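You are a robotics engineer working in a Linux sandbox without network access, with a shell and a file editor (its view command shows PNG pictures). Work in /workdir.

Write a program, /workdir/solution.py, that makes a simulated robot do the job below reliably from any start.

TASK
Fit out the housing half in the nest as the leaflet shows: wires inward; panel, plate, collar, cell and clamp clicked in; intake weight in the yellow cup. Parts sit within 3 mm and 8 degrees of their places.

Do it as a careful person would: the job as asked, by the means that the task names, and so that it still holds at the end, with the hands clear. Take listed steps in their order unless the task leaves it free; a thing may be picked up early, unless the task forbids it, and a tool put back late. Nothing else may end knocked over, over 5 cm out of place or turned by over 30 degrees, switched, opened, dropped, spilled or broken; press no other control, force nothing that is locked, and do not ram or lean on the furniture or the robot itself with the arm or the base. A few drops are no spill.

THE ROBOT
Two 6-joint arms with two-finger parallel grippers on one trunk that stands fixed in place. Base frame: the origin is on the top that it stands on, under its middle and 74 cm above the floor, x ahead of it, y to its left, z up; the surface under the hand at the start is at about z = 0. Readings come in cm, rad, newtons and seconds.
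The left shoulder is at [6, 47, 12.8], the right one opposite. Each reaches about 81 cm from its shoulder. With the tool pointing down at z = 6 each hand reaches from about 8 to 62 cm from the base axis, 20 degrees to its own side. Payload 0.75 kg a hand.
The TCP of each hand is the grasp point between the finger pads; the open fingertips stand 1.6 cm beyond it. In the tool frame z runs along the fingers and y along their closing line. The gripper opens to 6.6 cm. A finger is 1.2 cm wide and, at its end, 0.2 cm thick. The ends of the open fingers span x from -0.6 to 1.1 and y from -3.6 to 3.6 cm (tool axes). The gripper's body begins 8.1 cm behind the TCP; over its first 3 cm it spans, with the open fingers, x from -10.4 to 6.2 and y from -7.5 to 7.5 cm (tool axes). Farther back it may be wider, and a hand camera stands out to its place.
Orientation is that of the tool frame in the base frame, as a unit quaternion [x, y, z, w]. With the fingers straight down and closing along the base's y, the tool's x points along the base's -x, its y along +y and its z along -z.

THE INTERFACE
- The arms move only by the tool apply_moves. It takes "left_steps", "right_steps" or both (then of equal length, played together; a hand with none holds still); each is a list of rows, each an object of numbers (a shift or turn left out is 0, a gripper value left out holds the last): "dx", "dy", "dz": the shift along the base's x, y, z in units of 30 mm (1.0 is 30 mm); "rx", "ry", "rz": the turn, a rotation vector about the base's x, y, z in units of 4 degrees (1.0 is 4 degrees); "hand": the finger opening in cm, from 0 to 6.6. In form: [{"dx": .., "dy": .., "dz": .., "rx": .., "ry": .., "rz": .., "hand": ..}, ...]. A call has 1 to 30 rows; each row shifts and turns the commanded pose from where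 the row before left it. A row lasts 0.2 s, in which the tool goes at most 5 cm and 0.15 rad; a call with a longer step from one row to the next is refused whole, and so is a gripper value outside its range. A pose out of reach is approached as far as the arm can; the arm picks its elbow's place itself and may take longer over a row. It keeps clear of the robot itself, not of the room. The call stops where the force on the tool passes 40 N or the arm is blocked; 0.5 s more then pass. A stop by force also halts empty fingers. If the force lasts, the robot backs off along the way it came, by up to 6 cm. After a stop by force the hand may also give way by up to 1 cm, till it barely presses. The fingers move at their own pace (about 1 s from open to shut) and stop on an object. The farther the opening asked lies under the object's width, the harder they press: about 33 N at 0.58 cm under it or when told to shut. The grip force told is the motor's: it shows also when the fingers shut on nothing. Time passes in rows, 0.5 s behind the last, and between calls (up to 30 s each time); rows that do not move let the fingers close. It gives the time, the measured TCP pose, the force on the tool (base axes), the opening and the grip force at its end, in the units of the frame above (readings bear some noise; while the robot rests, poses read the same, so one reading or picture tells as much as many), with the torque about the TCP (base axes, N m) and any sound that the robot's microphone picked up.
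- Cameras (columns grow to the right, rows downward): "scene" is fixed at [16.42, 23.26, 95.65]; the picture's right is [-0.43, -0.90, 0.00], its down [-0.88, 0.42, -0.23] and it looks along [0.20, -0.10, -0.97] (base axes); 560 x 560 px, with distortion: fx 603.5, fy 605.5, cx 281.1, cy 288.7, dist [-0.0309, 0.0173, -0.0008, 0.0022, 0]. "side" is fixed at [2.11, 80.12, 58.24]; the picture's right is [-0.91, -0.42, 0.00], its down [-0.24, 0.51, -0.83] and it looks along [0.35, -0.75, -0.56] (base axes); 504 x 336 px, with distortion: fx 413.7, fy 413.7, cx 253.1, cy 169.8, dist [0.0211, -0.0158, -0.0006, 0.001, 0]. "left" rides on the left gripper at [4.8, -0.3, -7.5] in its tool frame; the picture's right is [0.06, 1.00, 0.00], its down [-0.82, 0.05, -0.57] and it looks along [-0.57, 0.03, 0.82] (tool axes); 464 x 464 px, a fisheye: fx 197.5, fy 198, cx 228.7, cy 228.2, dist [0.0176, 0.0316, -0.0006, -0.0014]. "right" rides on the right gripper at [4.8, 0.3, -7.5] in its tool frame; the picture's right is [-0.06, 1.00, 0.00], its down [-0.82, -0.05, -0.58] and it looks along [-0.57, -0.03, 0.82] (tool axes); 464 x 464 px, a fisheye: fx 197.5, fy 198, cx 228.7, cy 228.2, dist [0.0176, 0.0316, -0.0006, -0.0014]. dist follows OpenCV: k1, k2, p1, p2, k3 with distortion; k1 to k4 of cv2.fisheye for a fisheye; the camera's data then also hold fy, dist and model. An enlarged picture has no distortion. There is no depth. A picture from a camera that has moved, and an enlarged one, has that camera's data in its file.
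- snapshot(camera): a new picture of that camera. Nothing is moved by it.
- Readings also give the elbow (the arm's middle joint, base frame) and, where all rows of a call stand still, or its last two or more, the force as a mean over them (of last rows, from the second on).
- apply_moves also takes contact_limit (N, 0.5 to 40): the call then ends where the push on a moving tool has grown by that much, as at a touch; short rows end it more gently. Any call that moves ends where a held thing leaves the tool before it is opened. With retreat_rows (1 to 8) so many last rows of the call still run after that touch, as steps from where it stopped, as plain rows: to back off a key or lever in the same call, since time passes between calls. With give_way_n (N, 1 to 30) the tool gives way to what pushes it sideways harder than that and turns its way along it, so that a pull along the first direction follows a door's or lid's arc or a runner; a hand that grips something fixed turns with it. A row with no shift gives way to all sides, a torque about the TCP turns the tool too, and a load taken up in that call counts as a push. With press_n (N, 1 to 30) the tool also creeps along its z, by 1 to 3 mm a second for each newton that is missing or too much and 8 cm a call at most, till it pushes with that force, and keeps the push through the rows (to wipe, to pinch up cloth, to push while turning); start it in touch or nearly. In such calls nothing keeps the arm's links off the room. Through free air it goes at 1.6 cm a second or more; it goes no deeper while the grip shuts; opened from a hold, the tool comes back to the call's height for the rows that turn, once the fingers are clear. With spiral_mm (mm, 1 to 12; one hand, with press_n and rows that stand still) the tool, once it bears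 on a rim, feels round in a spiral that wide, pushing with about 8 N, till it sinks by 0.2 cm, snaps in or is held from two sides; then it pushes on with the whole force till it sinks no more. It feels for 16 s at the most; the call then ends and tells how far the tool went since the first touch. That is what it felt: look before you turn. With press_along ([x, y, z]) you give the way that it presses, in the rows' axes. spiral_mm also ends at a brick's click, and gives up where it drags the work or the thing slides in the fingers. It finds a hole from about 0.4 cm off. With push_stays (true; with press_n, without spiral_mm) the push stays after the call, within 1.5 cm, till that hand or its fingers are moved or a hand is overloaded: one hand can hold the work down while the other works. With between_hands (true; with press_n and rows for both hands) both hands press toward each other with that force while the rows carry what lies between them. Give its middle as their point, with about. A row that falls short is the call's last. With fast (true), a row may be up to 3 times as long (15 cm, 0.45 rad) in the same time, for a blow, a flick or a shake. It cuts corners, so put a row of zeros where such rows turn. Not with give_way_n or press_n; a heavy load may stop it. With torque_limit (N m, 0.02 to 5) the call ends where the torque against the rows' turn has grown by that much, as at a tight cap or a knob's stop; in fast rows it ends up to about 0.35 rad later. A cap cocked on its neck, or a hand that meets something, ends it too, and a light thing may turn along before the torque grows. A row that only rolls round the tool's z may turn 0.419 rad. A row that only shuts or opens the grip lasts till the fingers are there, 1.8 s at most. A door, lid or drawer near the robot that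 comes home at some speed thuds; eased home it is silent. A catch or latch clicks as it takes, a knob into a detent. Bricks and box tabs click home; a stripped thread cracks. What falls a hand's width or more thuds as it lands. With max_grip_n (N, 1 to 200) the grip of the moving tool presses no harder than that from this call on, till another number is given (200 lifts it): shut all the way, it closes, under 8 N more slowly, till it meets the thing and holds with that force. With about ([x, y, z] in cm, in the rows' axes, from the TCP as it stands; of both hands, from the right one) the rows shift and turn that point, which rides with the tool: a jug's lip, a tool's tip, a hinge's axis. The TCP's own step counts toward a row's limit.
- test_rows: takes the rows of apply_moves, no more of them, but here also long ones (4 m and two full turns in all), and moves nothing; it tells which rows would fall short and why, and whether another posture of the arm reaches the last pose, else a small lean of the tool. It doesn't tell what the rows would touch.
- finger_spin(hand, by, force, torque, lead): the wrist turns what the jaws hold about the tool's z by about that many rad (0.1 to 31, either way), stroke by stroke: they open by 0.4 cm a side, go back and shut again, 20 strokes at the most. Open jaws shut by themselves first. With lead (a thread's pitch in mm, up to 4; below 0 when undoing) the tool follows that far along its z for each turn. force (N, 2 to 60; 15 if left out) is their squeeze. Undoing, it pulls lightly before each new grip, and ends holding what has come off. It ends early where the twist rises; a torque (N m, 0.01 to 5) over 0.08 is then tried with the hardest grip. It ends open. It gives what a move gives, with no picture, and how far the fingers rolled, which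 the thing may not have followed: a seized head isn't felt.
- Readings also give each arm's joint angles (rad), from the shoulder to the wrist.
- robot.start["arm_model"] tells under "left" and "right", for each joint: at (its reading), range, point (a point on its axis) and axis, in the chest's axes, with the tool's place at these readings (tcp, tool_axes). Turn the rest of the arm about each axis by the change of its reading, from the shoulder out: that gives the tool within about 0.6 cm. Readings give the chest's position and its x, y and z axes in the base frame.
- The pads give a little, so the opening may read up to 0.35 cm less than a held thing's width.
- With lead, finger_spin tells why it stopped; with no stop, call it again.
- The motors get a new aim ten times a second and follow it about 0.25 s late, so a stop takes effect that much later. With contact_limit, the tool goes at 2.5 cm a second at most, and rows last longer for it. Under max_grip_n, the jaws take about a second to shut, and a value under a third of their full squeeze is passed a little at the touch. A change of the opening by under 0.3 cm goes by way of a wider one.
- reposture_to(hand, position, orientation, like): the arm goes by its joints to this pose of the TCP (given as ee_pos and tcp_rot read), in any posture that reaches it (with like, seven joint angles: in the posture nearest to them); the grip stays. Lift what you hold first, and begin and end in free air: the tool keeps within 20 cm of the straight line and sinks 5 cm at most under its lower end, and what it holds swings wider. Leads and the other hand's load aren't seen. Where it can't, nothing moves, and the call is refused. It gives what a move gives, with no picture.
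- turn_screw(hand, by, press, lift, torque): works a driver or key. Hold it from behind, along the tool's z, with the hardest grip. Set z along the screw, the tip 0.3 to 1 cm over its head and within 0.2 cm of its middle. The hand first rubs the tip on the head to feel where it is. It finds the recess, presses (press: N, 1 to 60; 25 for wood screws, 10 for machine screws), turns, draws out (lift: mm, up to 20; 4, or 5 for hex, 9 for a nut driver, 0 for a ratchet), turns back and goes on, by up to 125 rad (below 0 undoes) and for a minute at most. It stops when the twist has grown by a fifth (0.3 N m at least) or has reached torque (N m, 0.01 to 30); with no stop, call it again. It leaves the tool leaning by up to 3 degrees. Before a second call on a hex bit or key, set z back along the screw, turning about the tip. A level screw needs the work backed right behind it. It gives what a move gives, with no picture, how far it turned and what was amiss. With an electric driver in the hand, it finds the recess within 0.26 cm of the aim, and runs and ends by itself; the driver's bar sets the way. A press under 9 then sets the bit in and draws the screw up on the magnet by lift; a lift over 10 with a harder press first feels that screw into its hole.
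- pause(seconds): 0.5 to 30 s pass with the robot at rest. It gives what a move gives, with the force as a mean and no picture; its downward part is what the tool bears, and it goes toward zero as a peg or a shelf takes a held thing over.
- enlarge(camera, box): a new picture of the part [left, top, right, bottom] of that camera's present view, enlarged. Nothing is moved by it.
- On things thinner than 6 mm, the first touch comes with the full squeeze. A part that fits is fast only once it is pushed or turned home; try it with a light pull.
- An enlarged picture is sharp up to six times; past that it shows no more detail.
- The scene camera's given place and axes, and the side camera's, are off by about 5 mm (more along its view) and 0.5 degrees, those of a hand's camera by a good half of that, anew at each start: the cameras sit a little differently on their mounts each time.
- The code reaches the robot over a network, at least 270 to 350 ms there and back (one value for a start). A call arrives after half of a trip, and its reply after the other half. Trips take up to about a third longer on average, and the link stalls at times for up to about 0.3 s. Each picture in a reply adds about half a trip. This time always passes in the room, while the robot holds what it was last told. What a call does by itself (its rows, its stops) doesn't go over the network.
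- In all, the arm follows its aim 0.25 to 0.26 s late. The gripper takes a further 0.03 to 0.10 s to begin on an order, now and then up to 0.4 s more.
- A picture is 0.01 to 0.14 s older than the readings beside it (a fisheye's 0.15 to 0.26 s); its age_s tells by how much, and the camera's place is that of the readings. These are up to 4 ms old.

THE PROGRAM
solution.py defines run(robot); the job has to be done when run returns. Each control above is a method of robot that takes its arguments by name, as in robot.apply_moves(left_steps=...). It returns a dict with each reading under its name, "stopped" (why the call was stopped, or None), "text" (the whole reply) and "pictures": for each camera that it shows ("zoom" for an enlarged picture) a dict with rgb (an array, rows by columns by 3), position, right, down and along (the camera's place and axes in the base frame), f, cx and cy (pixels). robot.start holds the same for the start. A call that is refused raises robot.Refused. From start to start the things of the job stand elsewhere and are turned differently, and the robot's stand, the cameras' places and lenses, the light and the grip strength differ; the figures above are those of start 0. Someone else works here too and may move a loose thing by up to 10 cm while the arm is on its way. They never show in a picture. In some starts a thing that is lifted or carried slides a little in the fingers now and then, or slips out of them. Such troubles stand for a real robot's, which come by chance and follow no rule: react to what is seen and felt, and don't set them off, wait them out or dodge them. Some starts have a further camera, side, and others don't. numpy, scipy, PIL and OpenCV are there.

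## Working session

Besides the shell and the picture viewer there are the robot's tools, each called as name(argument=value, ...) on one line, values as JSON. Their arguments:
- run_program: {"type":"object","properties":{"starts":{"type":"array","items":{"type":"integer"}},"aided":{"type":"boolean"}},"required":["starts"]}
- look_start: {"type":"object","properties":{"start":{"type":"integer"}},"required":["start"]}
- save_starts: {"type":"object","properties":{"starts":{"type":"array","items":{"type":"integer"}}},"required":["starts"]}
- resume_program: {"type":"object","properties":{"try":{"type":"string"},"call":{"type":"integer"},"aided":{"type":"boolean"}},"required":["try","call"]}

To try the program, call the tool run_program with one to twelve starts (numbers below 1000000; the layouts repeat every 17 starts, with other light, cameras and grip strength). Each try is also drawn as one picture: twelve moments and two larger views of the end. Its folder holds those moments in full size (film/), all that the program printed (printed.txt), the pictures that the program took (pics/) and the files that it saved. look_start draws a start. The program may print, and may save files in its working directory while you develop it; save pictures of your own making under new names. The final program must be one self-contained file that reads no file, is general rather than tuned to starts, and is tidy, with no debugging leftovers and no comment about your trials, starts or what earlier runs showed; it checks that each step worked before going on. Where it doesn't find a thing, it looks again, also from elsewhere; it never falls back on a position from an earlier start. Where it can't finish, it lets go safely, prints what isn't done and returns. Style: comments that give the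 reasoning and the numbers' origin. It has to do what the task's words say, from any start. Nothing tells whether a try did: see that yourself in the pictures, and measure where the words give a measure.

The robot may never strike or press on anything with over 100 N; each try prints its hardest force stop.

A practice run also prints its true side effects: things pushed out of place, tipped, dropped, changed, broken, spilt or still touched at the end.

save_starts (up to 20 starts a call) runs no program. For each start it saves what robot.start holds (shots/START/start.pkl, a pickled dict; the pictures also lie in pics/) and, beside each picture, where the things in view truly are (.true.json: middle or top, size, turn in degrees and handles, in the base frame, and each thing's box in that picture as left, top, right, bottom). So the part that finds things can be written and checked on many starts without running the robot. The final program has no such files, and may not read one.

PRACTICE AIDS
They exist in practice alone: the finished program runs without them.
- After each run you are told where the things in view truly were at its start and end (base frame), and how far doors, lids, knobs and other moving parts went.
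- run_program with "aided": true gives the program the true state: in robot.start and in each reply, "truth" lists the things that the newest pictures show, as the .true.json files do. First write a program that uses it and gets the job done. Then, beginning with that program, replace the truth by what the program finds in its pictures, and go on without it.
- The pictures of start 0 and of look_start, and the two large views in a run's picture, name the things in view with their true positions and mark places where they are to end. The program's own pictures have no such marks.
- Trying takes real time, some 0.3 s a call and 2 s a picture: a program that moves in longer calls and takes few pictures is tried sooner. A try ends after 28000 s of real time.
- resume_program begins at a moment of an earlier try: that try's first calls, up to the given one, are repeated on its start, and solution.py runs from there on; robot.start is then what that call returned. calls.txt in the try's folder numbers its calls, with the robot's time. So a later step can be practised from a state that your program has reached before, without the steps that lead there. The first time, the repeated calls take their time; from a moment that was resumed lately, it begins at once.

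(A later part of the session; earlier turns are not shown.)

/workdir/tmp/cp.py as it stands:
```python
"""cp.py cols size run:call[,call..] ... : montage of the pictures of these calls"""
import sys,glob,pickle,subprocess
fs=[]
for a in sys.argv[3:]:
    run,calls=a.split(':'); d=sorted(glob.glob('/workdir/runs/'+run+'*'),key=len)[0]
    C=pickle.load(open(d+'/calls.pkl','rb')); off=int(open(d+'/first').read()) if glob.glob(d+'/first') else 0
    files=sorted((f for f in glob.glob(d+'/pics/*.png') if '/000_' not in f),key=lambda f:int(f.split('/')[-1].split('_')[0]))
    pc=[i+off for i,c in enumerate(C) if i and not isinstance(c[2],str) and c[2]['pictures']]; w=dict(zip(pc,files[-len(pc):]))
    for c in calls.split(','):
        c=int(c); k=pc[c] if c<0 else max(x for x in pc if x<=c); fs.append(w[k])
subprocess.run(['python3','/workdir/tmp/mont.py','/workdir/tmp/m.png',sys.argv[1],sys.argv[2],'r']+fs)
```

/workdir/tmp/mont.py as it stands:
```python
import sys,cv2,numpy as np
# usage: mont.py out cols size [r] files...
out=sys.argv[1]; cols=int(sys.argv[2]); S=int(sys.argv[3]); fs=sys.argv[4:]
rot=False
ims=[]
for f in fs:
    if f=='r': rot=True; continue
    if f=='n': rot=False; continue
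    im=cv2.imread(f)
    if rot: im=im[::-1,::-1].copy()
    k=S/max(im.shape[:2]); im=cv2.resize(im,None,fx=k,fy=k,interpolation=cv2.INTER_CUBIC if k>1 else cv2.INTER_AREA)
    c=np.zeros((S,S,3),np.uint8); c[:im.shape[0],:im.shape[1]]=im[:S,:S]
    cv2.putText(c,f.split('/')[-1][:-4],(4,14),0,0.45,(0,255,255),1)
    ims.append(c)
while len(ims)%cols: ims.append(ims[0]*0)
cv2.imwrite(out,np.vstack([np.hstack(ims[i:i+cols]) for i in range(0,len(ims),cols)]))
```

View /workdir/tmp/m.png

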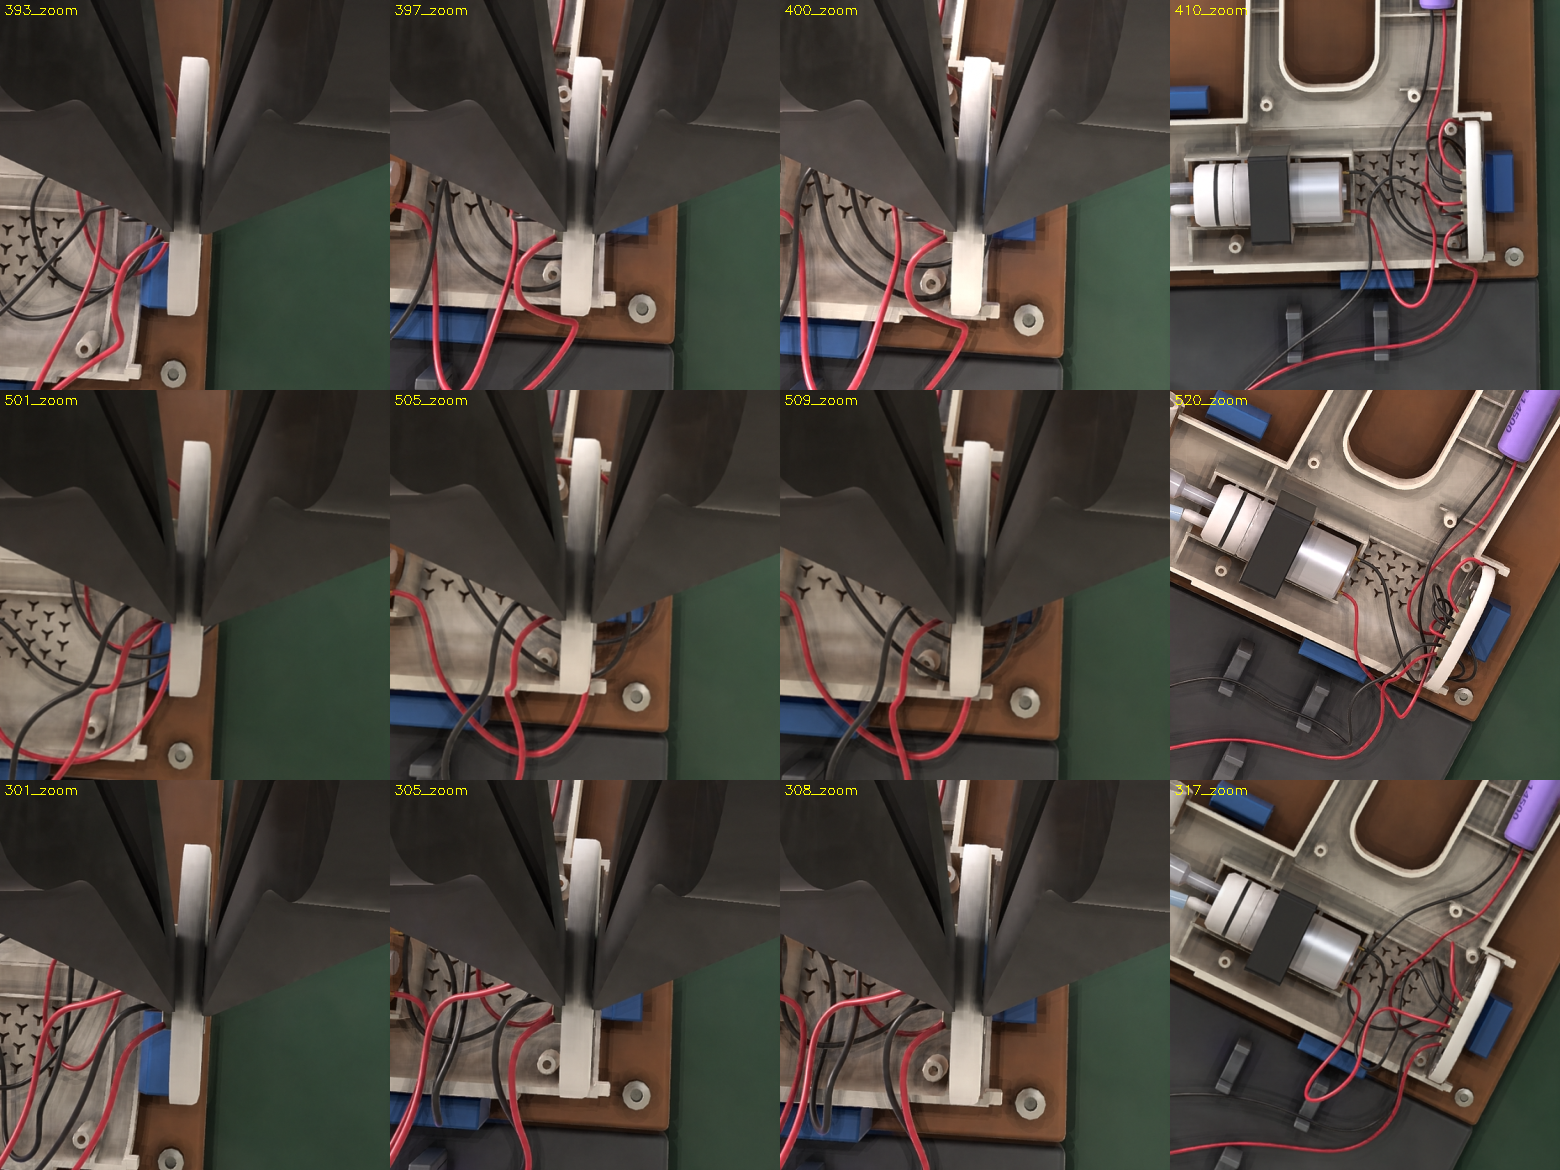

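```bash
cd /workdir && ./PL 033_start4 panel 211 312 1800; ./PL 033_start3 panel 177 240 1200
```

```text
211 plan panel [11.5 8.3 -0.0 49.4 -1.6 -4.0]
211 plan left 5.6 tip [0. -0.4 -0.2] slant 24 25 goal [11. 9. -0. 0. 0. 0.]
215 panel 0.99/238 [11.5 8.3 -0.0 49.3 -2.3 -3.9] n0.43
218 panel 1.00/243 [11.5 8.3 -0.1 49.5 -2.7 -4.0] n0.37
220 fingers left 0 -> 5.5 tip [11.5 8.3 -0.5 3.0 24.6 -92.7]
225 panel 0.95/212 [11.1 9.3 2.9 -0.0 -0.6 0.6] n0.70
233 panel 0.83/185 [11.2 9.4 1.6 -0.3 -0.1 -0.0] n0.68
236 fingers left 6.4 -> 6.4 tip [11.4 8.9 0.3 0.9 -25.7 -91.1]
248 plan panel [11.0 10.7 -0.6 -89.4 -1.2 -1.6]
248 plan left 5.6 tip [0. 0.5 -0.1] slant 44 45 goal [11. 9. -0. 0. 0. 0.]
252 panel 0.95/239 [11.0 10.7 -0.6 -90.6 -0.6 -1.8] n0.71
255 panel 0.84/213 [11.0 10.8 -0.6 -90.8 -0.1 -2.0] n0.64
257 fingers left 0 -> 5.5 tip [10.9 10.8 -1.1 -0.4 45.9 87.6]
262 panel 0.60/135 [11.4 9.4 2.6 0.9 0.5 0.2] n0.67
262 panel 0.67/141 [11.3 10.3 1.5 31.6 0.5 0.0] n0.68
267 panel 0.67/153 [11.3 9.4 1.5 -0.2 0.1 -0.2] n0.71
270 fingers left 6.4 -> 6.4 tip [11.1 9.7 1.1 0.1 -14.5 89.8]
282 plan panel [11.4 9.7 -0.6 -89.2 -0.4 13.2]
282 plan left 5.6 tip [-0. 0. -0.5] slant 49 40 goal [11. 9. -0. 0. 0. 0.]
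286 panel 0.94/179 [11.5 9.7 -0.6 -89.1 -0.1 13.0] n0.51
289 panel 0.91/192 [11.5 9.7 -0.5 -89.2 -0.3 13.1] n0.49
291 fingers left 0 -> 5.4 tip [11.6 9.2 -0.6 0.6 -49.1 -77.2]
296 panel 0.91/186 [11.1 9.5 1.8 -1.4 0.6 0.4] n0.47
301 panel 0.91/186 [11.1 9.5 1.4 0.1 0.1 0.0] n0.47
304 fingers left 6.4 -> 6.4 tip [11.0 9.5 -0.6 -0.8 41.0 -90.8]
panel 211:[11.5 8.4 -0.1] -1 t50 220:[11.4 8.4 -0.1] 0 t50 221:[11.3 8.4 3.5] -1 t50 222:[11.1 9.4 3.0] 0 t0 226:[11.1 9.3 1.5] -1 t0 227:[11.2 9.5 1.6] -1 t0 228:[11.2 9.3 1.5] -1 t0 229:[11.1 9.5 1.4] 0 t1 230:[11.1 9.5 1.4] -1 t1 231:[11.2 9.5 1.6] -1 t0 234:[11.3 9.2 0.8] 0 t0 235:[11.4 9.2 0.8] 0 t0 236:[11.5 10.3 0.3] -3 t40 237:[11.1 10.8 -0.5] 212 t90 238:[11.1 10.8 -0.5] 207 t90 253:[11.1 10.8 -0.5] 192 t90 256:[11.1 10.8 -0.5] 189 t90 257:[11.0 10.9 -0.5] 223 t91 258:[10.8 10.9 4.1] 167 t91 259:[11.6 9.3 4.6] -1 t0 260:[11.4 9.4 2.6] -1 t0 263:[11.2 9.4 2.8] -1 t32 265:[11.3 9.3 2.9] -1 t31 268:[11.1 9.2 1.4] -1 t31 269:[11.1 9.4 1.4] -1 t31 270:[11.5 9.8 -0.5] 169 t90 290:[11.3 9.8 -0.5] 6 t90 291:[11.4 9.8 -0.5] 253 t91 292:[11.1 9.9 2.4] 229 t90 293:[11.0 9.6 3.8] 0 t6 294:[11.0 9.5 1.9] -1 t5 297:[11.0 9.6 1.1] -1 t6 298:[11.0 9.6 1.5] -1 t5 299:[11.0 9.4 1.5] -1 t5 301:[11.0 9.4 1.6] -1 t5 302:[10.9 9.4 0.3] -1 t6 303:[10.9 9.5 0.2] -1 t6 304:[11.1 9.4 0.0] 2 t3 305:[11.1 9.4 0.0] 3 t0
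177 plan panel [11.1 8.3 0.0 47.5 1.3 0.0]
177 plan left 5.6 tip [0. -0.4 -0.2] slant 23 25 goal [11. 9. -0. 0. 0. 0.]
181 panel 1.00/238 [11.1 8.3 -0.0 48.8 0.7 0.3] n0.49
184 panel 1.00/245 [11.1 8.3 -0.0 49.1 -0.1 0.3] n0.52
186 fingers left 0 -> 5.5 tip [11.1 8.3 -0.6 -0.1 24.1 -89.8]
191 panel 0.95/214 [10.9 9.3 2.5 0.2 -0.2 0.2] n0.71
195 panel 0.91/205 [11.1 9.2 1.5 -0.4 0.0 -0.2] n0.70
198 fingers left 6.4 -> 6.4 tip [11.4 8.8 0.3 0.7 -26.4 -90.6]
210 plan panel [11.3 10.1 0.3 -31.4 -0.4 -4.8]
210 plan left 5.6 tip [0. 0.4 -0.3] slant 16 15 goal [11. 9. -0. 0. 0. 0.]
214 panel 0.95/221 [11.3 10.1 0.3 -30.4 -0.0 -5.5] n0.66
217 panel 0.96/224 [11.3 10.1 0.3 -30.3 -0.1 -5.4] n0.77
220 fingers left 0 -> 5.4 tip [11.2 10.2 -0.1 -0.1 15.6 84.1]
224 panel 0.91/198 [11.1 9.5 2.4 0.1 0.3 0.3] n0.83
227 panel 0.93/202 [11.2 9.5 1.4 0.0 0.1 -0.2] n0.74
230 fingers left 6.4 -> 6.3 tip [11.2 9.7 -0.0 -0.1 -15.4 89.5]
panel 177:[11.1 8.4 -0.1] 0 t49 186:[11.0 8.3 -0.1] 0 t50 187:[10.8 8.4 3.3] -1 t50 188:[11.0 9.4 2.5] 0 t1 189:[11.0 9.4 2.5] -1 t1 191:[10.9 9.4 2.5] -1 t1 192:[11.2 9.2 1.7] -1 t1 193:[11.1 9.3 1.6] -1 t1 196:[11.3 9.2 0.8] -1 t1 197:[11.3 9.2 0.8] 0 t1 198:[11.4 10.1 0.5] -5 t31 220:[11.1 10.1 0.5] -5 t31 221:[10.9 10.2 3.4] -5 t31 222:[11.2 9.4 2.5] 1 t1 225:[11.3 9.4 1.5] 0 t1 228:[11.2 9.4 0.3] 0 t1 229:[11.2 9.5 0.3] 0 t1 230:[11.2 9.4 0.0] 0 t5
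```

```bash
cd /workdir && ./PL 033_start8 panel 186 411 3000; ./PL 033_start10 panel 215 415 3000
```

```text
186 plan panel [6.3 13.0 -2.0 76.3 -11.2 -28.8]
186 plan left 5.6 tip [0. 0.5 -0.5] slant 38 40 goal [11. 9. -0. 0. 0. 0.]
190 panel 0.90/177 [6.3 13.1 -1.9 73.0 -9.1 -29.3] n0.41
193 panel 0.92/197 [6.3 13.0 -1.8 73.0 -9.5 -29.6] n0.50
195 fingers left 0 -> 0.0 tip [6.6 13.7 -1.5 -11.3 -32.6 66.6]
195 seat_panel the fingers missed the panel
196 fingers left 0 -> 0.0 tip [6.6 13.7 -1.5 -11.3 -32.6 66.6]
197 fingers left 6.4 -> 6.4 tip [6.6 13.6 -1.6 -11.3 -32.4 66.3]
209 plan panel [7.4 13.9 -2.6 -82.1 2.6 -9.0]
209 plan left 5.6 tip [0. -0.5 -0.5] slant 42 40 goal [11. 9. -0. 0. 0. 0.]
213 panel 0.83/164 [7.4 13.8 -2.6 -82.1 1.4 -9.6] n0.59
216 panel 0.83/175 [7.3 13.7 -2.6 -82.3 1.0 -9.4] n0.64
218 fingers left 0 -> 5.4 tip [7.2 13.1 -2.1 -1.0 -42.4 -98.5]
223 panel 0.36/72 [11.2 9.4 1.3 -0.4 -0.6 2.9] n0.39
223 panel 0.58/127 [11.2 9.8 1.6 -0.1 -2.1 4.5] n0.62
228 panel 0.53/113 [11.2 9.4 1.4 0.3 -0.3 0.3] n0.87
228 panel 0.58/123 [11.2 9.4 1.3 -0.8 -0.3 0.7] n0.87
231 fingers left 6.4 -> 6.4 tip [11.1 8.3 -0.3 -2.7 41.0 -95.9]
243 plan panel [11.4 9.5 0.6 -31.2 -4.0 -1.3]
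243 plan left 5.6 tip [0. 0.4 -0.3] slant 17 15 goal [11. 9. -0. 0. 0. 0.]
247 panel 0.94/218 [11.3 9.6 0.6 -30.9 -3.6 -1.8] n0.74
250 panel 0.97/230 [11.3 9.6 0.6 -30.8 -3.8 -1.6] n0.88
252 fingers left 0 -> 5.5 tip [11.3 9.8 0.2 -4.2 15.9 86.9]
257 panel 0.91/203 [11.2 9.5 2.6 -0.2 -0.1 0.4] n0.78
260 panel 0.95/211 [11.0 9.4 1.5 -0.0 -0.0 -0.1] n0.68
263 fingers left 6.4 -> 6.4 tip [11.3 9.6 0.4 -0.6 -15.2 89.6]
275 plan panel [11.0 10.7 -0.3 -72. -1.9 6.9]
275 plan left 5.6 tip [0. -0. -0.5] slant 37 35 goal [11. 9. -0. 0. 0. 0.]
279 panel 0.94/194 [11.0 10.7 -0.3 -72.1 -2.2 7.4] n0.70
282 panel 0.94/197 [11.0 10.7 -0.3 -72.0 -2.3 7.5] n0.70
284 fingers left 0 -> 5.5 tip [11.0 10.2 -0.4 2.8 -37.0 -83.7]
289 panel 0.84/174 [11.2 9.5 1.9 -0.7 0.3 1.9] n0.65
292 panel 0.81/167 [11.2 9.4 1.3 0.2 0.0 -0.0] n0.76
295 fingers left 6.4 -> 6.3 tip [11.2 9.4 -0.4 0.1 35.9 -89.9]
312 panel 0.95/178 [11.1 9.4 0.0 -2.0 -3.8 2.1] n0.64
315 panel 0.97/181 [11.1 9.4 0.1 -1.8 -5. 2.1] n0.60
317 fingers left 0 -> 0.5 tip [11.4 9.5 1.4 2.1 30.0 -176.7]
322 panel 0.89/70 [-2.1 11.4 3.5 0.7 -0.4 -2.0] n0.78
323 seat_panel stopped in row 17 (left hand): the held thing left the tool; the commanded pose is now the measured one
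324 fingers left 0 -> 0.0 tip [0.7 9.1 3.1 0.5 24.7 -179.4]
325 fingers left 1.3 -> 1.4 tip [0.7 9.1 3.1 0.5 24.7 -179.4]
337 plan panel [0.1 10.8 -0.6 -88.4 0.8 -6.0]
337 plan left 5.6 tip [0. 0.6 0.4] slant 43 45 goal [11. 9. -0. 0. 0. 0.]
341 panel 0.93/238 [0.1 10.9 -0.6 -89.7 0.5 -5.4] n0.84
344 panel 0.93/238 [0.1 10.9 -0.6 -90.9 0.0 -5.2] n0.79
346 fingers left 0 -> 5.4 tip [0.1 11.3 -1.1 -0.2 45.9 84.4]
349 seat_panel stopped in row 9 (left hand): the held thing left the tool; the commanded pose is now the measured one
350 fingers left 0 -> 0.0 tip [11.4 9.9 2.5 2.0 -45.4 86.4]
351 fingers left 6.4 -> 6.4 tip [11.4 10. 2.2 2.3 -45.6 86.1]
363 plan panel [9.5 12.8 -1.8 75.2 -4.0 -10.2]
363 plan left 5.6 tip [0. 0.3 -0.8] slant 35 40 goal [11. 9. -0. 0. 0. 0.]
367 panel 0.92/181 [9.5 12.9 -1.8 72.4 -3.3 -10.8] n0.46
370 panel 0.93/200 [9.5 12.9 -1.8 72.0 -3.4 -11.0] n0.42
372 fingers left 0 -> 5.5 tip [9.6 13.7 -1.5 -4.5 -31.9 81.5]
377 panel 0.71/146 [10.8 9.2 2.1 -2.0 1.3 0.6] n0.65
380 panel 0.68/140 [11.1 9.3 1.3 0.1 0.0 -0.3] n0.53
383 fingers left 6.4 -> 6.4 tip [11.4 9.7 0.0 -1.1 39.3 89.3]
395 plan panel [11.4 8.2 -0.7 -84.9 -0.7 19.0]
395 plan left 5.6 tip [0. 0.5 -0.1] slant 45 40 goal [11. 9. -0. 0. 0. 0.]
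399 panel 0.87/223 [11.3 8.2 -0.7 -85.6 -0.9 19.2] n0.66
402 panel 0.89/231 [11.3 8.2 -0.7 -86.3 -0.9 19.3] n0.67
404 fingers left 0 -> 1.9 tip [12.0 8.5 -1.2 -0.3 46.4 111.4]
404 seat_panel the fingers missed the panel
405 fingers left 0 -> 1.9 tip [12.0 8.5 -1.2 -0.3 46.4 111.4]
406 seat_panel a pose is out of reach
408 Not done: panel
panel 186:[6.3 13.1 -1.9] 180 t107 194:[6.3 13.1 -1.9] 180 t106 195:[7.4 14.0 -2.6] -2 t90 196:[7.4 14.0 -2.6] -5 t90 197:[7.4 14.0 -2.6] 235 t90 214:[7.4 14.0 -2.6] -25 t90 217:[7.3 14.1 -2.6] 23 t90 218:[7.6 14.1 -2.6] 260 t90 219:[7.4 14.1 1.9] 77 t90 220:[11.2 9.1 2.2] 1 t13 221:[11.3 9.4 2.1] 1 t12 223:[11.3 9.4 2.1] 1 t13 224:[11.2 9.1 1.7] -3 t10 225:[11.3 9.0 2.2] -3 t11 226:[11.2 9.0 1.8] -3 t11 227:[11.2 9.0 1.9] -3 t11 229:[11.2 8.7 1.0] -4 t11 230:[11.2 8.8 0.9] -4 t10 231:[11.3 9.5 0.7] -4 t32 252:[11.2 9.5 0.8] -4 t33 253:[11.0 9.7 3.5] -3 t32 254:[11.3 9.5 2.7] 0 t2 255:[11.2 9.5 2.7] 0 t2 258:[11.1 9.4 1.5] 0 t1 261:[11.2 9.2 0.8] 0 t2 262:[11.3 9.2 0.8] 0 t2 263:[11.0 10.7 -0.2] 0 t72 284:[11.1 10.7 -0.2] 0 t73 285:[10.9 10.8 2.5] 3 t72 286:[11.3 9.6 2.2] 2 t1 287:[11.2 9.4 2.1] 2 t1 290:[11.2 9.3 1.5] 0 t1 293:[11.2 9.4 0.2] 0 t1 295:[11.2 9.4 0.0] 2 t4 317:[11.2 9.3 0.0] 2 t5 318:[11.1 9.4 2.3] 2 t4 319:[-2.2 11.3 3.4] -2 t1 322:[-2.1 11.3 3.4] -2 t1 323:[0.1 10.9 -0.5] 200 t90 324:[0.1 10.9 -0.5] 189 t90 345:[0.1 10.9 -0.5] 191 t90 346:[0.0 11.0 -0.4] 259 t90 347:[-0.2 11.1 5.1] 46 t90 348:[11.3 9.4 4.7] -2 t2 349:[9.9 12.4 -1.4] 184 t109 350:[9.5 12.9 -1.8] 180 t109 371:[9.4 13.0 -1.9] 180 t113 372:[9.3 13.1 -1.9] 180 t112 373:[9.2 13.2 1.6] 179 t111 374:[10.7 9.6 1.6] 181 t176 375:[10.8 9.4 2.1] 181 t175 377:[10.9 9.4 2.1] 181 t175 378:[11.1 9.4 1.2] 180 t178 380:[11.1 9.4 1.3] 180 t178 381:[11.4 9.3 0.8] 181 t179 383:[11.2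 9.3 0.8] 186 t175 384:[11.4 8.0 -0.5] 0 t88 385:[11.4 8.3 -0.6] 0 t86 403:[11.3 8.0 -0.8] 0 t67 404:[11.3 6.4 -1.6] 197 t90 406:[11.3 6.4 -1.6] 207 t90
215 plan panel [4.7 14.7 -2.4 87.6 6.6 -31.9]
215 plan left 5.6 tip [0. -0.1 -0.1] slant 7 5 goal [8. 14. -3. 90. 0. 0.]
219 panel 0.82/190 [4.8 14.8 -2.6 87.2 3.8 -35.1] n0.62
223 panel 0.86/212 [4.7 14.7 -2.7 93.6 3.0 -35.3] n0.57
226 fingers left 0 -> 5.4 tip [4.8 14.9 -2.7 -2.9 8.7 -126.0]
231 panel 0.93/213 [7.9 14.5 0.0 88.8 -0.6 2.6] n0.81
235 panel 0.95/215 [7.4 14.5 -1.1 90.3 0.1 -0.1] n0.74
240 fingers left 6.4 -> 6.4 tip [7.5 14.6 -2.5 -0.1 6.3 -92.5]
270 plan panel [7.6 14.3 -2.6 97.7 2.5 -0.8]
270 plan left 5.6 tip [0. -0.1 0.3] slant 4 5 goal [8. 14. -3. 90. 0. 0.]
274 panel 0.91/222 [7.5 14.3 -2.6 96.6 1.6 0.1] n0.72
277 panel 0.89/218 [7.6 14.2 -2.6 96.5 1.0 0.0] n0.62
279 fingers left 0 -> 5.5 tip [7.5 14.1 -2.6 -1.1 1.4 -90.1]
283 panel 0.95/218 [7.4 14.5 -1.1 87.8 -0.3 -0.9] n0.72
285 fingers left 6.4 -> 6.4 tip [7.4 14.1 -2.6 -0.3 -2.8 -89.2]
315 plan panel [7.5 14.4 -2.6 89.3 1.6 -1.2]
315 plan left 5.6 tip [0. 0.4 -0.6] slant 39 50 goal [11. 9. -0. 0. 0. 0.]
319 panel 0.82/168 [7.5 14.3 -2.7 88.7 0.7 -0.4] n0.21
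322 panel 0.68/150 [7.5 14.3 -2.7 88.8 0.7 -0.2] n0.22
324 fingers left 0 -> 5.4 tip [7.5 15. -2.2 0.9 -38.8 89.1]
329 panel 0.84/178 [11.1 9.7 1.9 1.4 0. -0.3] n0.59
333 panel 0.86/182 [11.3 9.5 1.5 0.2 -0.3 0.2] n0.56
336 fingers left 6.4 -> 6.5 tip [11.4 9.7 0.0 -0.5 51.9 89.4]
348 plan panel [12.1 6.6 -1.6 85.1 -0.1 -3.0]
348 plan left 5.6 tip [0. 0.4 -0.6] slant 40 45 goal [11. 9. -0. 0. 0. 0.]
352 panel 0.84/162 [12.1 6.7 -1.5 86.1 -0.0 -2.2] n0.77
355 panel 0.87/176 [12.0 6.7 -1.5 86.3 -0.1 -2.1] n0.60
357 fingers left 0 -> 5.4 tip [11.9 7.1 -1.0 -0.2 -41.3 87.8]
362 panel 0.87/181 [11.2 9.2 3.0 3.1 0.4 -0.1] n0.47
369 panel 0.63/129 [11.4 9.3 1.5 -1.7 -1.0 -0.6] n0.53
372 fingers left 6.4 -> 6.4 tip [11.4 9.6 0.2 -1.7 47.1 88.3]
373 seat_panel the panel will not lie so that it can be taken
384 plan panel [11.7 7.9 -0.9 -64.0 -1.7 4.5]
384 plan left 5.6 tip [0. -0. -0.5] slant 29 35 goal [11. 9. -0. 0. 0. 0.]
388 panel 0.96/192 [11.7 7.9 -0.9 -64.0 -2.6 4.9] n0.70
391 panel 0.95/201 [11.7 7.9 -0.9 -64.1 -2.6 5.1] n0.68
394 fingers left 0 -> 5.4 tip [11.8 7.5 -1.2 3.0 -29.0 -86.2]
399 panel 0.85/164 [11.1 9.5 1.6 0.2 0.2 0.0] n0.64
402 panel 0.85/167 [11.2 9.5 1.6 -0.2 0.0 -0.0] n0.67
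405 fingers left 6.4 -> 6.4 tip [11.3 9.5 0.0 0.2 34.9 -90.5]
panel 215:[4.8 14.8 -2.6] -11 t90 220:[4.8 14.8 -2.6] -12 t90 221:[4.8 14.8 -2.6] -14 t90 224:[4.8 14.8 -2.6] -20 t90 225:[4.8 14.8 -2.6] -19 t90 226:[4.8 14.8 -2.5] 97 t90 227:[4.7 14.9 3.5] 60 t90 228:[7.8 14.4 -0.1] 217 t94 232:[7.4 14.4 -1.5] 216 t93 233:[7.3 14.4 -1.3] 217 t92 236:[7.5 14.2 -2.5] 241 t91 237:[7.5 14.4 -2.4] 246 t91 238:[7.5 14.4 -2.4] 249 t91 239:[7.5 14.4 -2.5] 255 t91 240:[7.5 14.4 -2.6] 238 t90 279:[7.5 14.5 -2.6] 232 t90 280:[7.1 14.7 -1.9] 58 t90 281:[7.3 14.6 -1.1] 189 t97 283:[7.4 14.6 -1.1] 189 t97 284:[7.4 14.5 -2.5] 206 t91 285:[7.4 14.5 -2.6] 247 t90 323:[7.4 14.5 -2.6] 238 t90 324:[7.5 14.5 -2.6] 263 t90 325:[7.3 14.6 1.6] 46 t89 326:[11.1 9.8 3.3] 179 t178 327:[11.0 9.9 1.9] 180 t178 329:[11.1 9.9 2.0] 180 t178 330:[11.3 9.5 1.4] 180 t179 331:[11.3 9.5 1.6] 180 t180 332:[11.4 9.5 1.6] 180 t180 334:[11.5 9.2 0.8] 180 t179 335:[11.6 9.2 0.8] 180 t179 336:[11.4 9.2 0.8] 180 t175 337:[12.0 6.7 -1.4] 188 t94 338:[12.1 6.7 -1.5] 184 t94 356:[11.9 6.6 -1.5] 225 t91 357:[12.0 6.6 -1.5] 231 t91 358:[12.0 6.5 3.5] 226 t92 359:[11.4 9.3 3.6] 180 t177 360:[11.2 9.4 2.7] 180 t176 361:[11.2 9.4 2.8] 180 t176 363:[11.4 9.7 1.5] 180 t179 364:[11.5 9.6 1.4] 180 t179 365:[11.4 9.7 1.3] 180 t178 366:[11.4 9.7 1.2] 180 t178 367:[11.4 9.6 1.3] 180 t179 370:[11.5 9.3 0.7] 181 t165 372:[11.7 7.9 -0.9] 0 t64 394:[11.8 7.9 -0.8] 1 t64 395:[11.5 8.0 2.6] 3 t63 396:[11.0 9.5 1.5] 0 t1 397:[11.0 9.5 1.7] 0 t1 399:[11.1 9.5 1.7] 0 t1 400:[11.2 9.5 1.7] 0 t0 402:[11.2 9.5 1.8] 0 t0 403:[11.3 9.3 0.8] 0 t1 404:[11.3 9.3 0.8] 0 t0 405:[11.6 9.4 0.0] 0 t5
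```

```bash
cd /workdir && awk '$1>=200 && $1<=216' runs/033_start10/calls.txt | tr '\n' ';'; echo; awk '$1>=175 && $1<=187' runs/033_start8/calls.txt | tr '\n' ';'; python3 tmp/cp.py 4 390 033_start10:209,212,215,219 033_start8:180,183,186,190 033_start8:203,206,209,213
```

```text
200 624.5 s enlarge;201 630.3 s apply_moves;202 630.7 s snapshot;203 631.9 s enlarge;204 636.0 s apply_moves;205 636.4 s snapshot;206 637.6 s enlarge;207 664.8 s apply_moves;208 669.4 s apply_moves;209 669.8 s enlarge;210 675.9 s apply_moves;211 676.2 s snapshot;212 677.5 s enlarge;213 681.7 s apply_moves;214 682.0 s snapshot;215 683.2 s enlarge;216 720.4 s apply_moves;
175 532.5 s apply_moves;176 534.4 s apply_moves;177 539.1 s apply_moves;178 539.5 s snapshot;179 540.0 s enlarge;180 552.7 s enlarge;181 558.3 s apply_moves;182 558.7 s snapshot;183 560.7 s enlarge;184 564.9 s apply_moves;185 565.3 s snapshot;186 566.3 s enlarge;187 597.3 s apply_moves;
```

View /workdir/tmp/m.png

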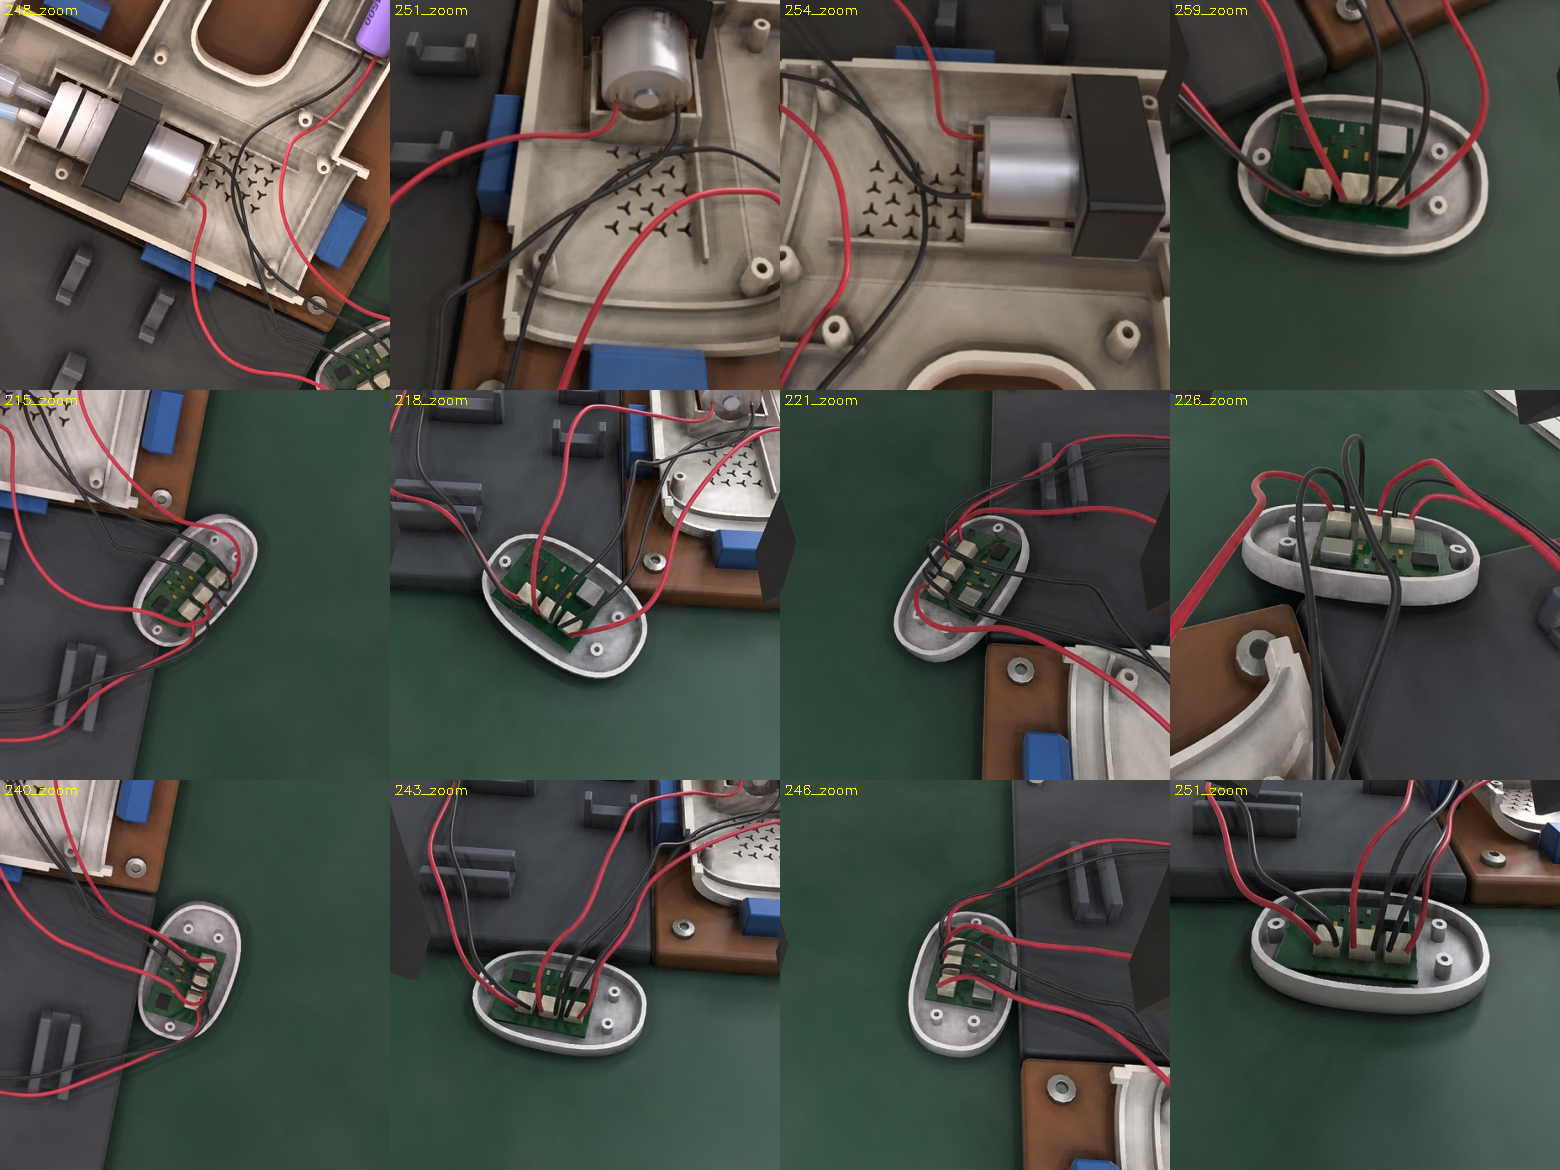

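```bash
cd /workdir && cat R; sed -n 1,80p dev/replay.py 2>/dev/null || ls dev; grep -E "^(18[0-6]|20[0-9]|21[0-5]) " runs/033_start8/log.txt | cut -c1-150 | head -20
```

```text
#!/bin/bash
python3 /workdir/dev/replay.py "$@"
"""replay.py run_folder [--new] fit_ids... : replays a run offline (with the code it used, or the present solution.py) and draws fits"""
import sys; sys.path.insert(0,'/workdir/dev')
from util import *
def replay(run,new=False,upto=None):
    calls=pickle.load(open(run+'/calls.pkl','rb'))
    g={'__name__':'sol','REPLAY':1}; exec(compile(open('/workdir/solution.py' if new else run+'/solution.py').read(),'sol','exec'),g)
    files=sorted((f for f in glob.glob(run+'/pics/*.png') if '/000_' not in f),key=lambda f:int(f.split('/')[-1].split('_')[0]))
    pc=[i for i,c in enumerate(calls) if i and not isinstance(c[2],str) and c[2]['pictures']]; where=dict(zip(pc,files)); g['WHERE']=where
    def fill(i,r):
        r=dict(r); r['pictures']={k:dict(p) for k,p in r['pictures'].items()}
        for k,p in r['pictures'].items(): p['rgb']=cv2.imread(where[i] if i else f'{run}/pics/000_{k}.png')[:,:,::-1].copy()
        return r
    class Refused(Exception): pass
    class Stop(BaseException): pass
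    class R:
        replay=True; start=fill(0,calls[0][2])
        def __getattr__(s,name):
            if name=='Refused': return Refused
            if name=='calls': return [(0,0,calls[min(g['N'][0],len(calls)-1)][2])]
            def call(**kw):
                g['N'][0]+=1; i=g['N'][0]
                if i>=len(calls) or calls[i][0]!=name or (upto is not None and len(g['FITS'])>upto): raise Stop
                if isinstance(calls[i][2],str): raise Refused(calls[i][2])
                return fill(i,calls[i][2])
            return call
    try: g['run'](R())
    except Stop: pass
    return g
def draw(g,ids,S=1):
    ims=[]
    for i in ids:
        if i[0]=='c':
            im=cv2.imread(g['WHERE'][int(i[1:])])[::-1,::-1,::-1].copy(); cv2.putText(im,i,(4,14),0,.5,(255,255,0),1); ims.append(im); continue
        i,_,k=str(i).partition('.'); n,name,views,things=g['FITS'][int(i)]
        for v in (views if not k else [views[int(k)]]):
            im=cv2.resize(v.rgb,None,fx=S,fy=S,interpolation=cv2.INTER_CUBIC); e=g['edges_of'](v,things,4)
            for u in (v.project(e.points)+.5)*S-.5: cv2.circle(im,(int(round(u[0]*16)),int(round(u[1]*16))),16,(255,0,255),-1,cv2.LINE_AA,4)
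            im=im[::-1,::-1].copy(); cv2.putText(im,f'{i} {name} c{n}',(4,14),0,.5,(255,255,0),1); ims.append(im)
    montage('/workdir/tmp/m.png',ims,min(3,len(ims)),520)
if __name__=='__main__':
    a=sys.argv[2:]; new='--new' in a; ids=[x for x in a if x[0]!='-']
    run=sys.argv[1].rstrip('/'); run=sorted(glob.glob('/workdir/runs/*'))[-1] if run=='.' else sorted(glob.glob(f'/workdir/runs/{run}*'),key=len)[0]
    g=replay(run,new,max([int(x.split('.')[0]) for x in ids if x[0]!='c']+[-1]) if ids else None)
    if ids: draw(g,ids,2)
    if '--log' in a: print('\n'.join(g['LOG']))
182 fit 82 v1 housing 0.31/24 [-0.04 -0.02 -0.   -0.01  0.   -0.61] | nest 0.83/91 [-0.25  0.25 -0.28  0.13 -0.31 -0.08]
182 fit 83 v1 housing 0.36/27 [-0.03 -1.13 -0.    0.08  0.01 -0.92] | nest 0.81/90 [-0.24  0.23 -0.25  0.2  -0.31 -0.09]
185 fit 84 v1 housing 0.79/133 [-0.   -0.01  0.01 -0.04 -0.02 -0.5 ] | nest 0.75/60 [-0.37 -0.14 -0.06 -0.27 -0.05 -0.  ]
186 fit 85 v3 panel 0.51/202 [  6.47  13.08  -2.17  77.67 -15.66 -34.58]
186 fit 86 v3 panel 0.51/202 [   6.47   13.08   -2.17 -102.39  -15.7   -34.63]
186 fit 87 v3 panel 0.49/194 [  6.54  13.08  -2.34 104.15 -19.11 -32.24]
186 fit 88 v3 panel 0.50/195 [  6.54  13.08  -2.34 -76.18 -19.54 -32.11]
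186 fit 89 v3 panel 0.71/280 [  6.4   13.08  -1.96  73.1   -9.28 -29.82]
186 fit 90 v3 panel 0.71/281 [   6.4    13.07   -1.96 -106.41   -9.23  -29.99]
186 fit 91 v3 panel 0.71/283 [  6.39  13.04  -2.01  76.35 -11.24 -28.89]
186 fit 92 v3 panel 0.70/279 [   6.41   13.08   -1.96 -106.88   -9.36  -29.57]
186 fit 93 v3 panel 0.62/234 [  6.28  12.97  -1.95 -39.86 -19.71 -33.17]
186 fit 94 v3 panel 0.71/281 [   6.4    13.08   -1.95 -107.09   -9.15  -29.77]
186 plan panel [  6.39  13.04  -2.01  76.35 -11.24 -28.89]
186 plan left 5.64 tip [ 0.   0.5 -0.5] slant 38 40 goal [11.  9. -0.  0.  0.  0.]
205 fit 109 v1 housing 0.31/23 [-0.02  0.02 -0.    0.03  0.01 -0.76] | nest 0.80/81 [ 0.21  0.35  0.2   0.39 -0.27  0.17]
205 fit 110 v1 housing 0.30/23 [ 0.   -1.2  -0.    0.06  0.02 -0.87] | nest 0.78/70 [ 0.24  0.36  0.19  0.34 -0.21  0.18]
208 fit 111 v1 housing 0.74/85 [-0.01  0.    0.    0.04 -0.02 -0.52] | nest 0.68/54 [-0.34 -0.12 -0.04 -0.16 -0.16  0.11]
209 fit 112 v3 panel 0.74/280 [ 7.48 13.98 -2.67 97.87  2.68 -9.05]
209 fit 113 v3 panel 0.72/270 [  7.48  13.97  -2.67 -82.14   2.68  -9.1 ]
```

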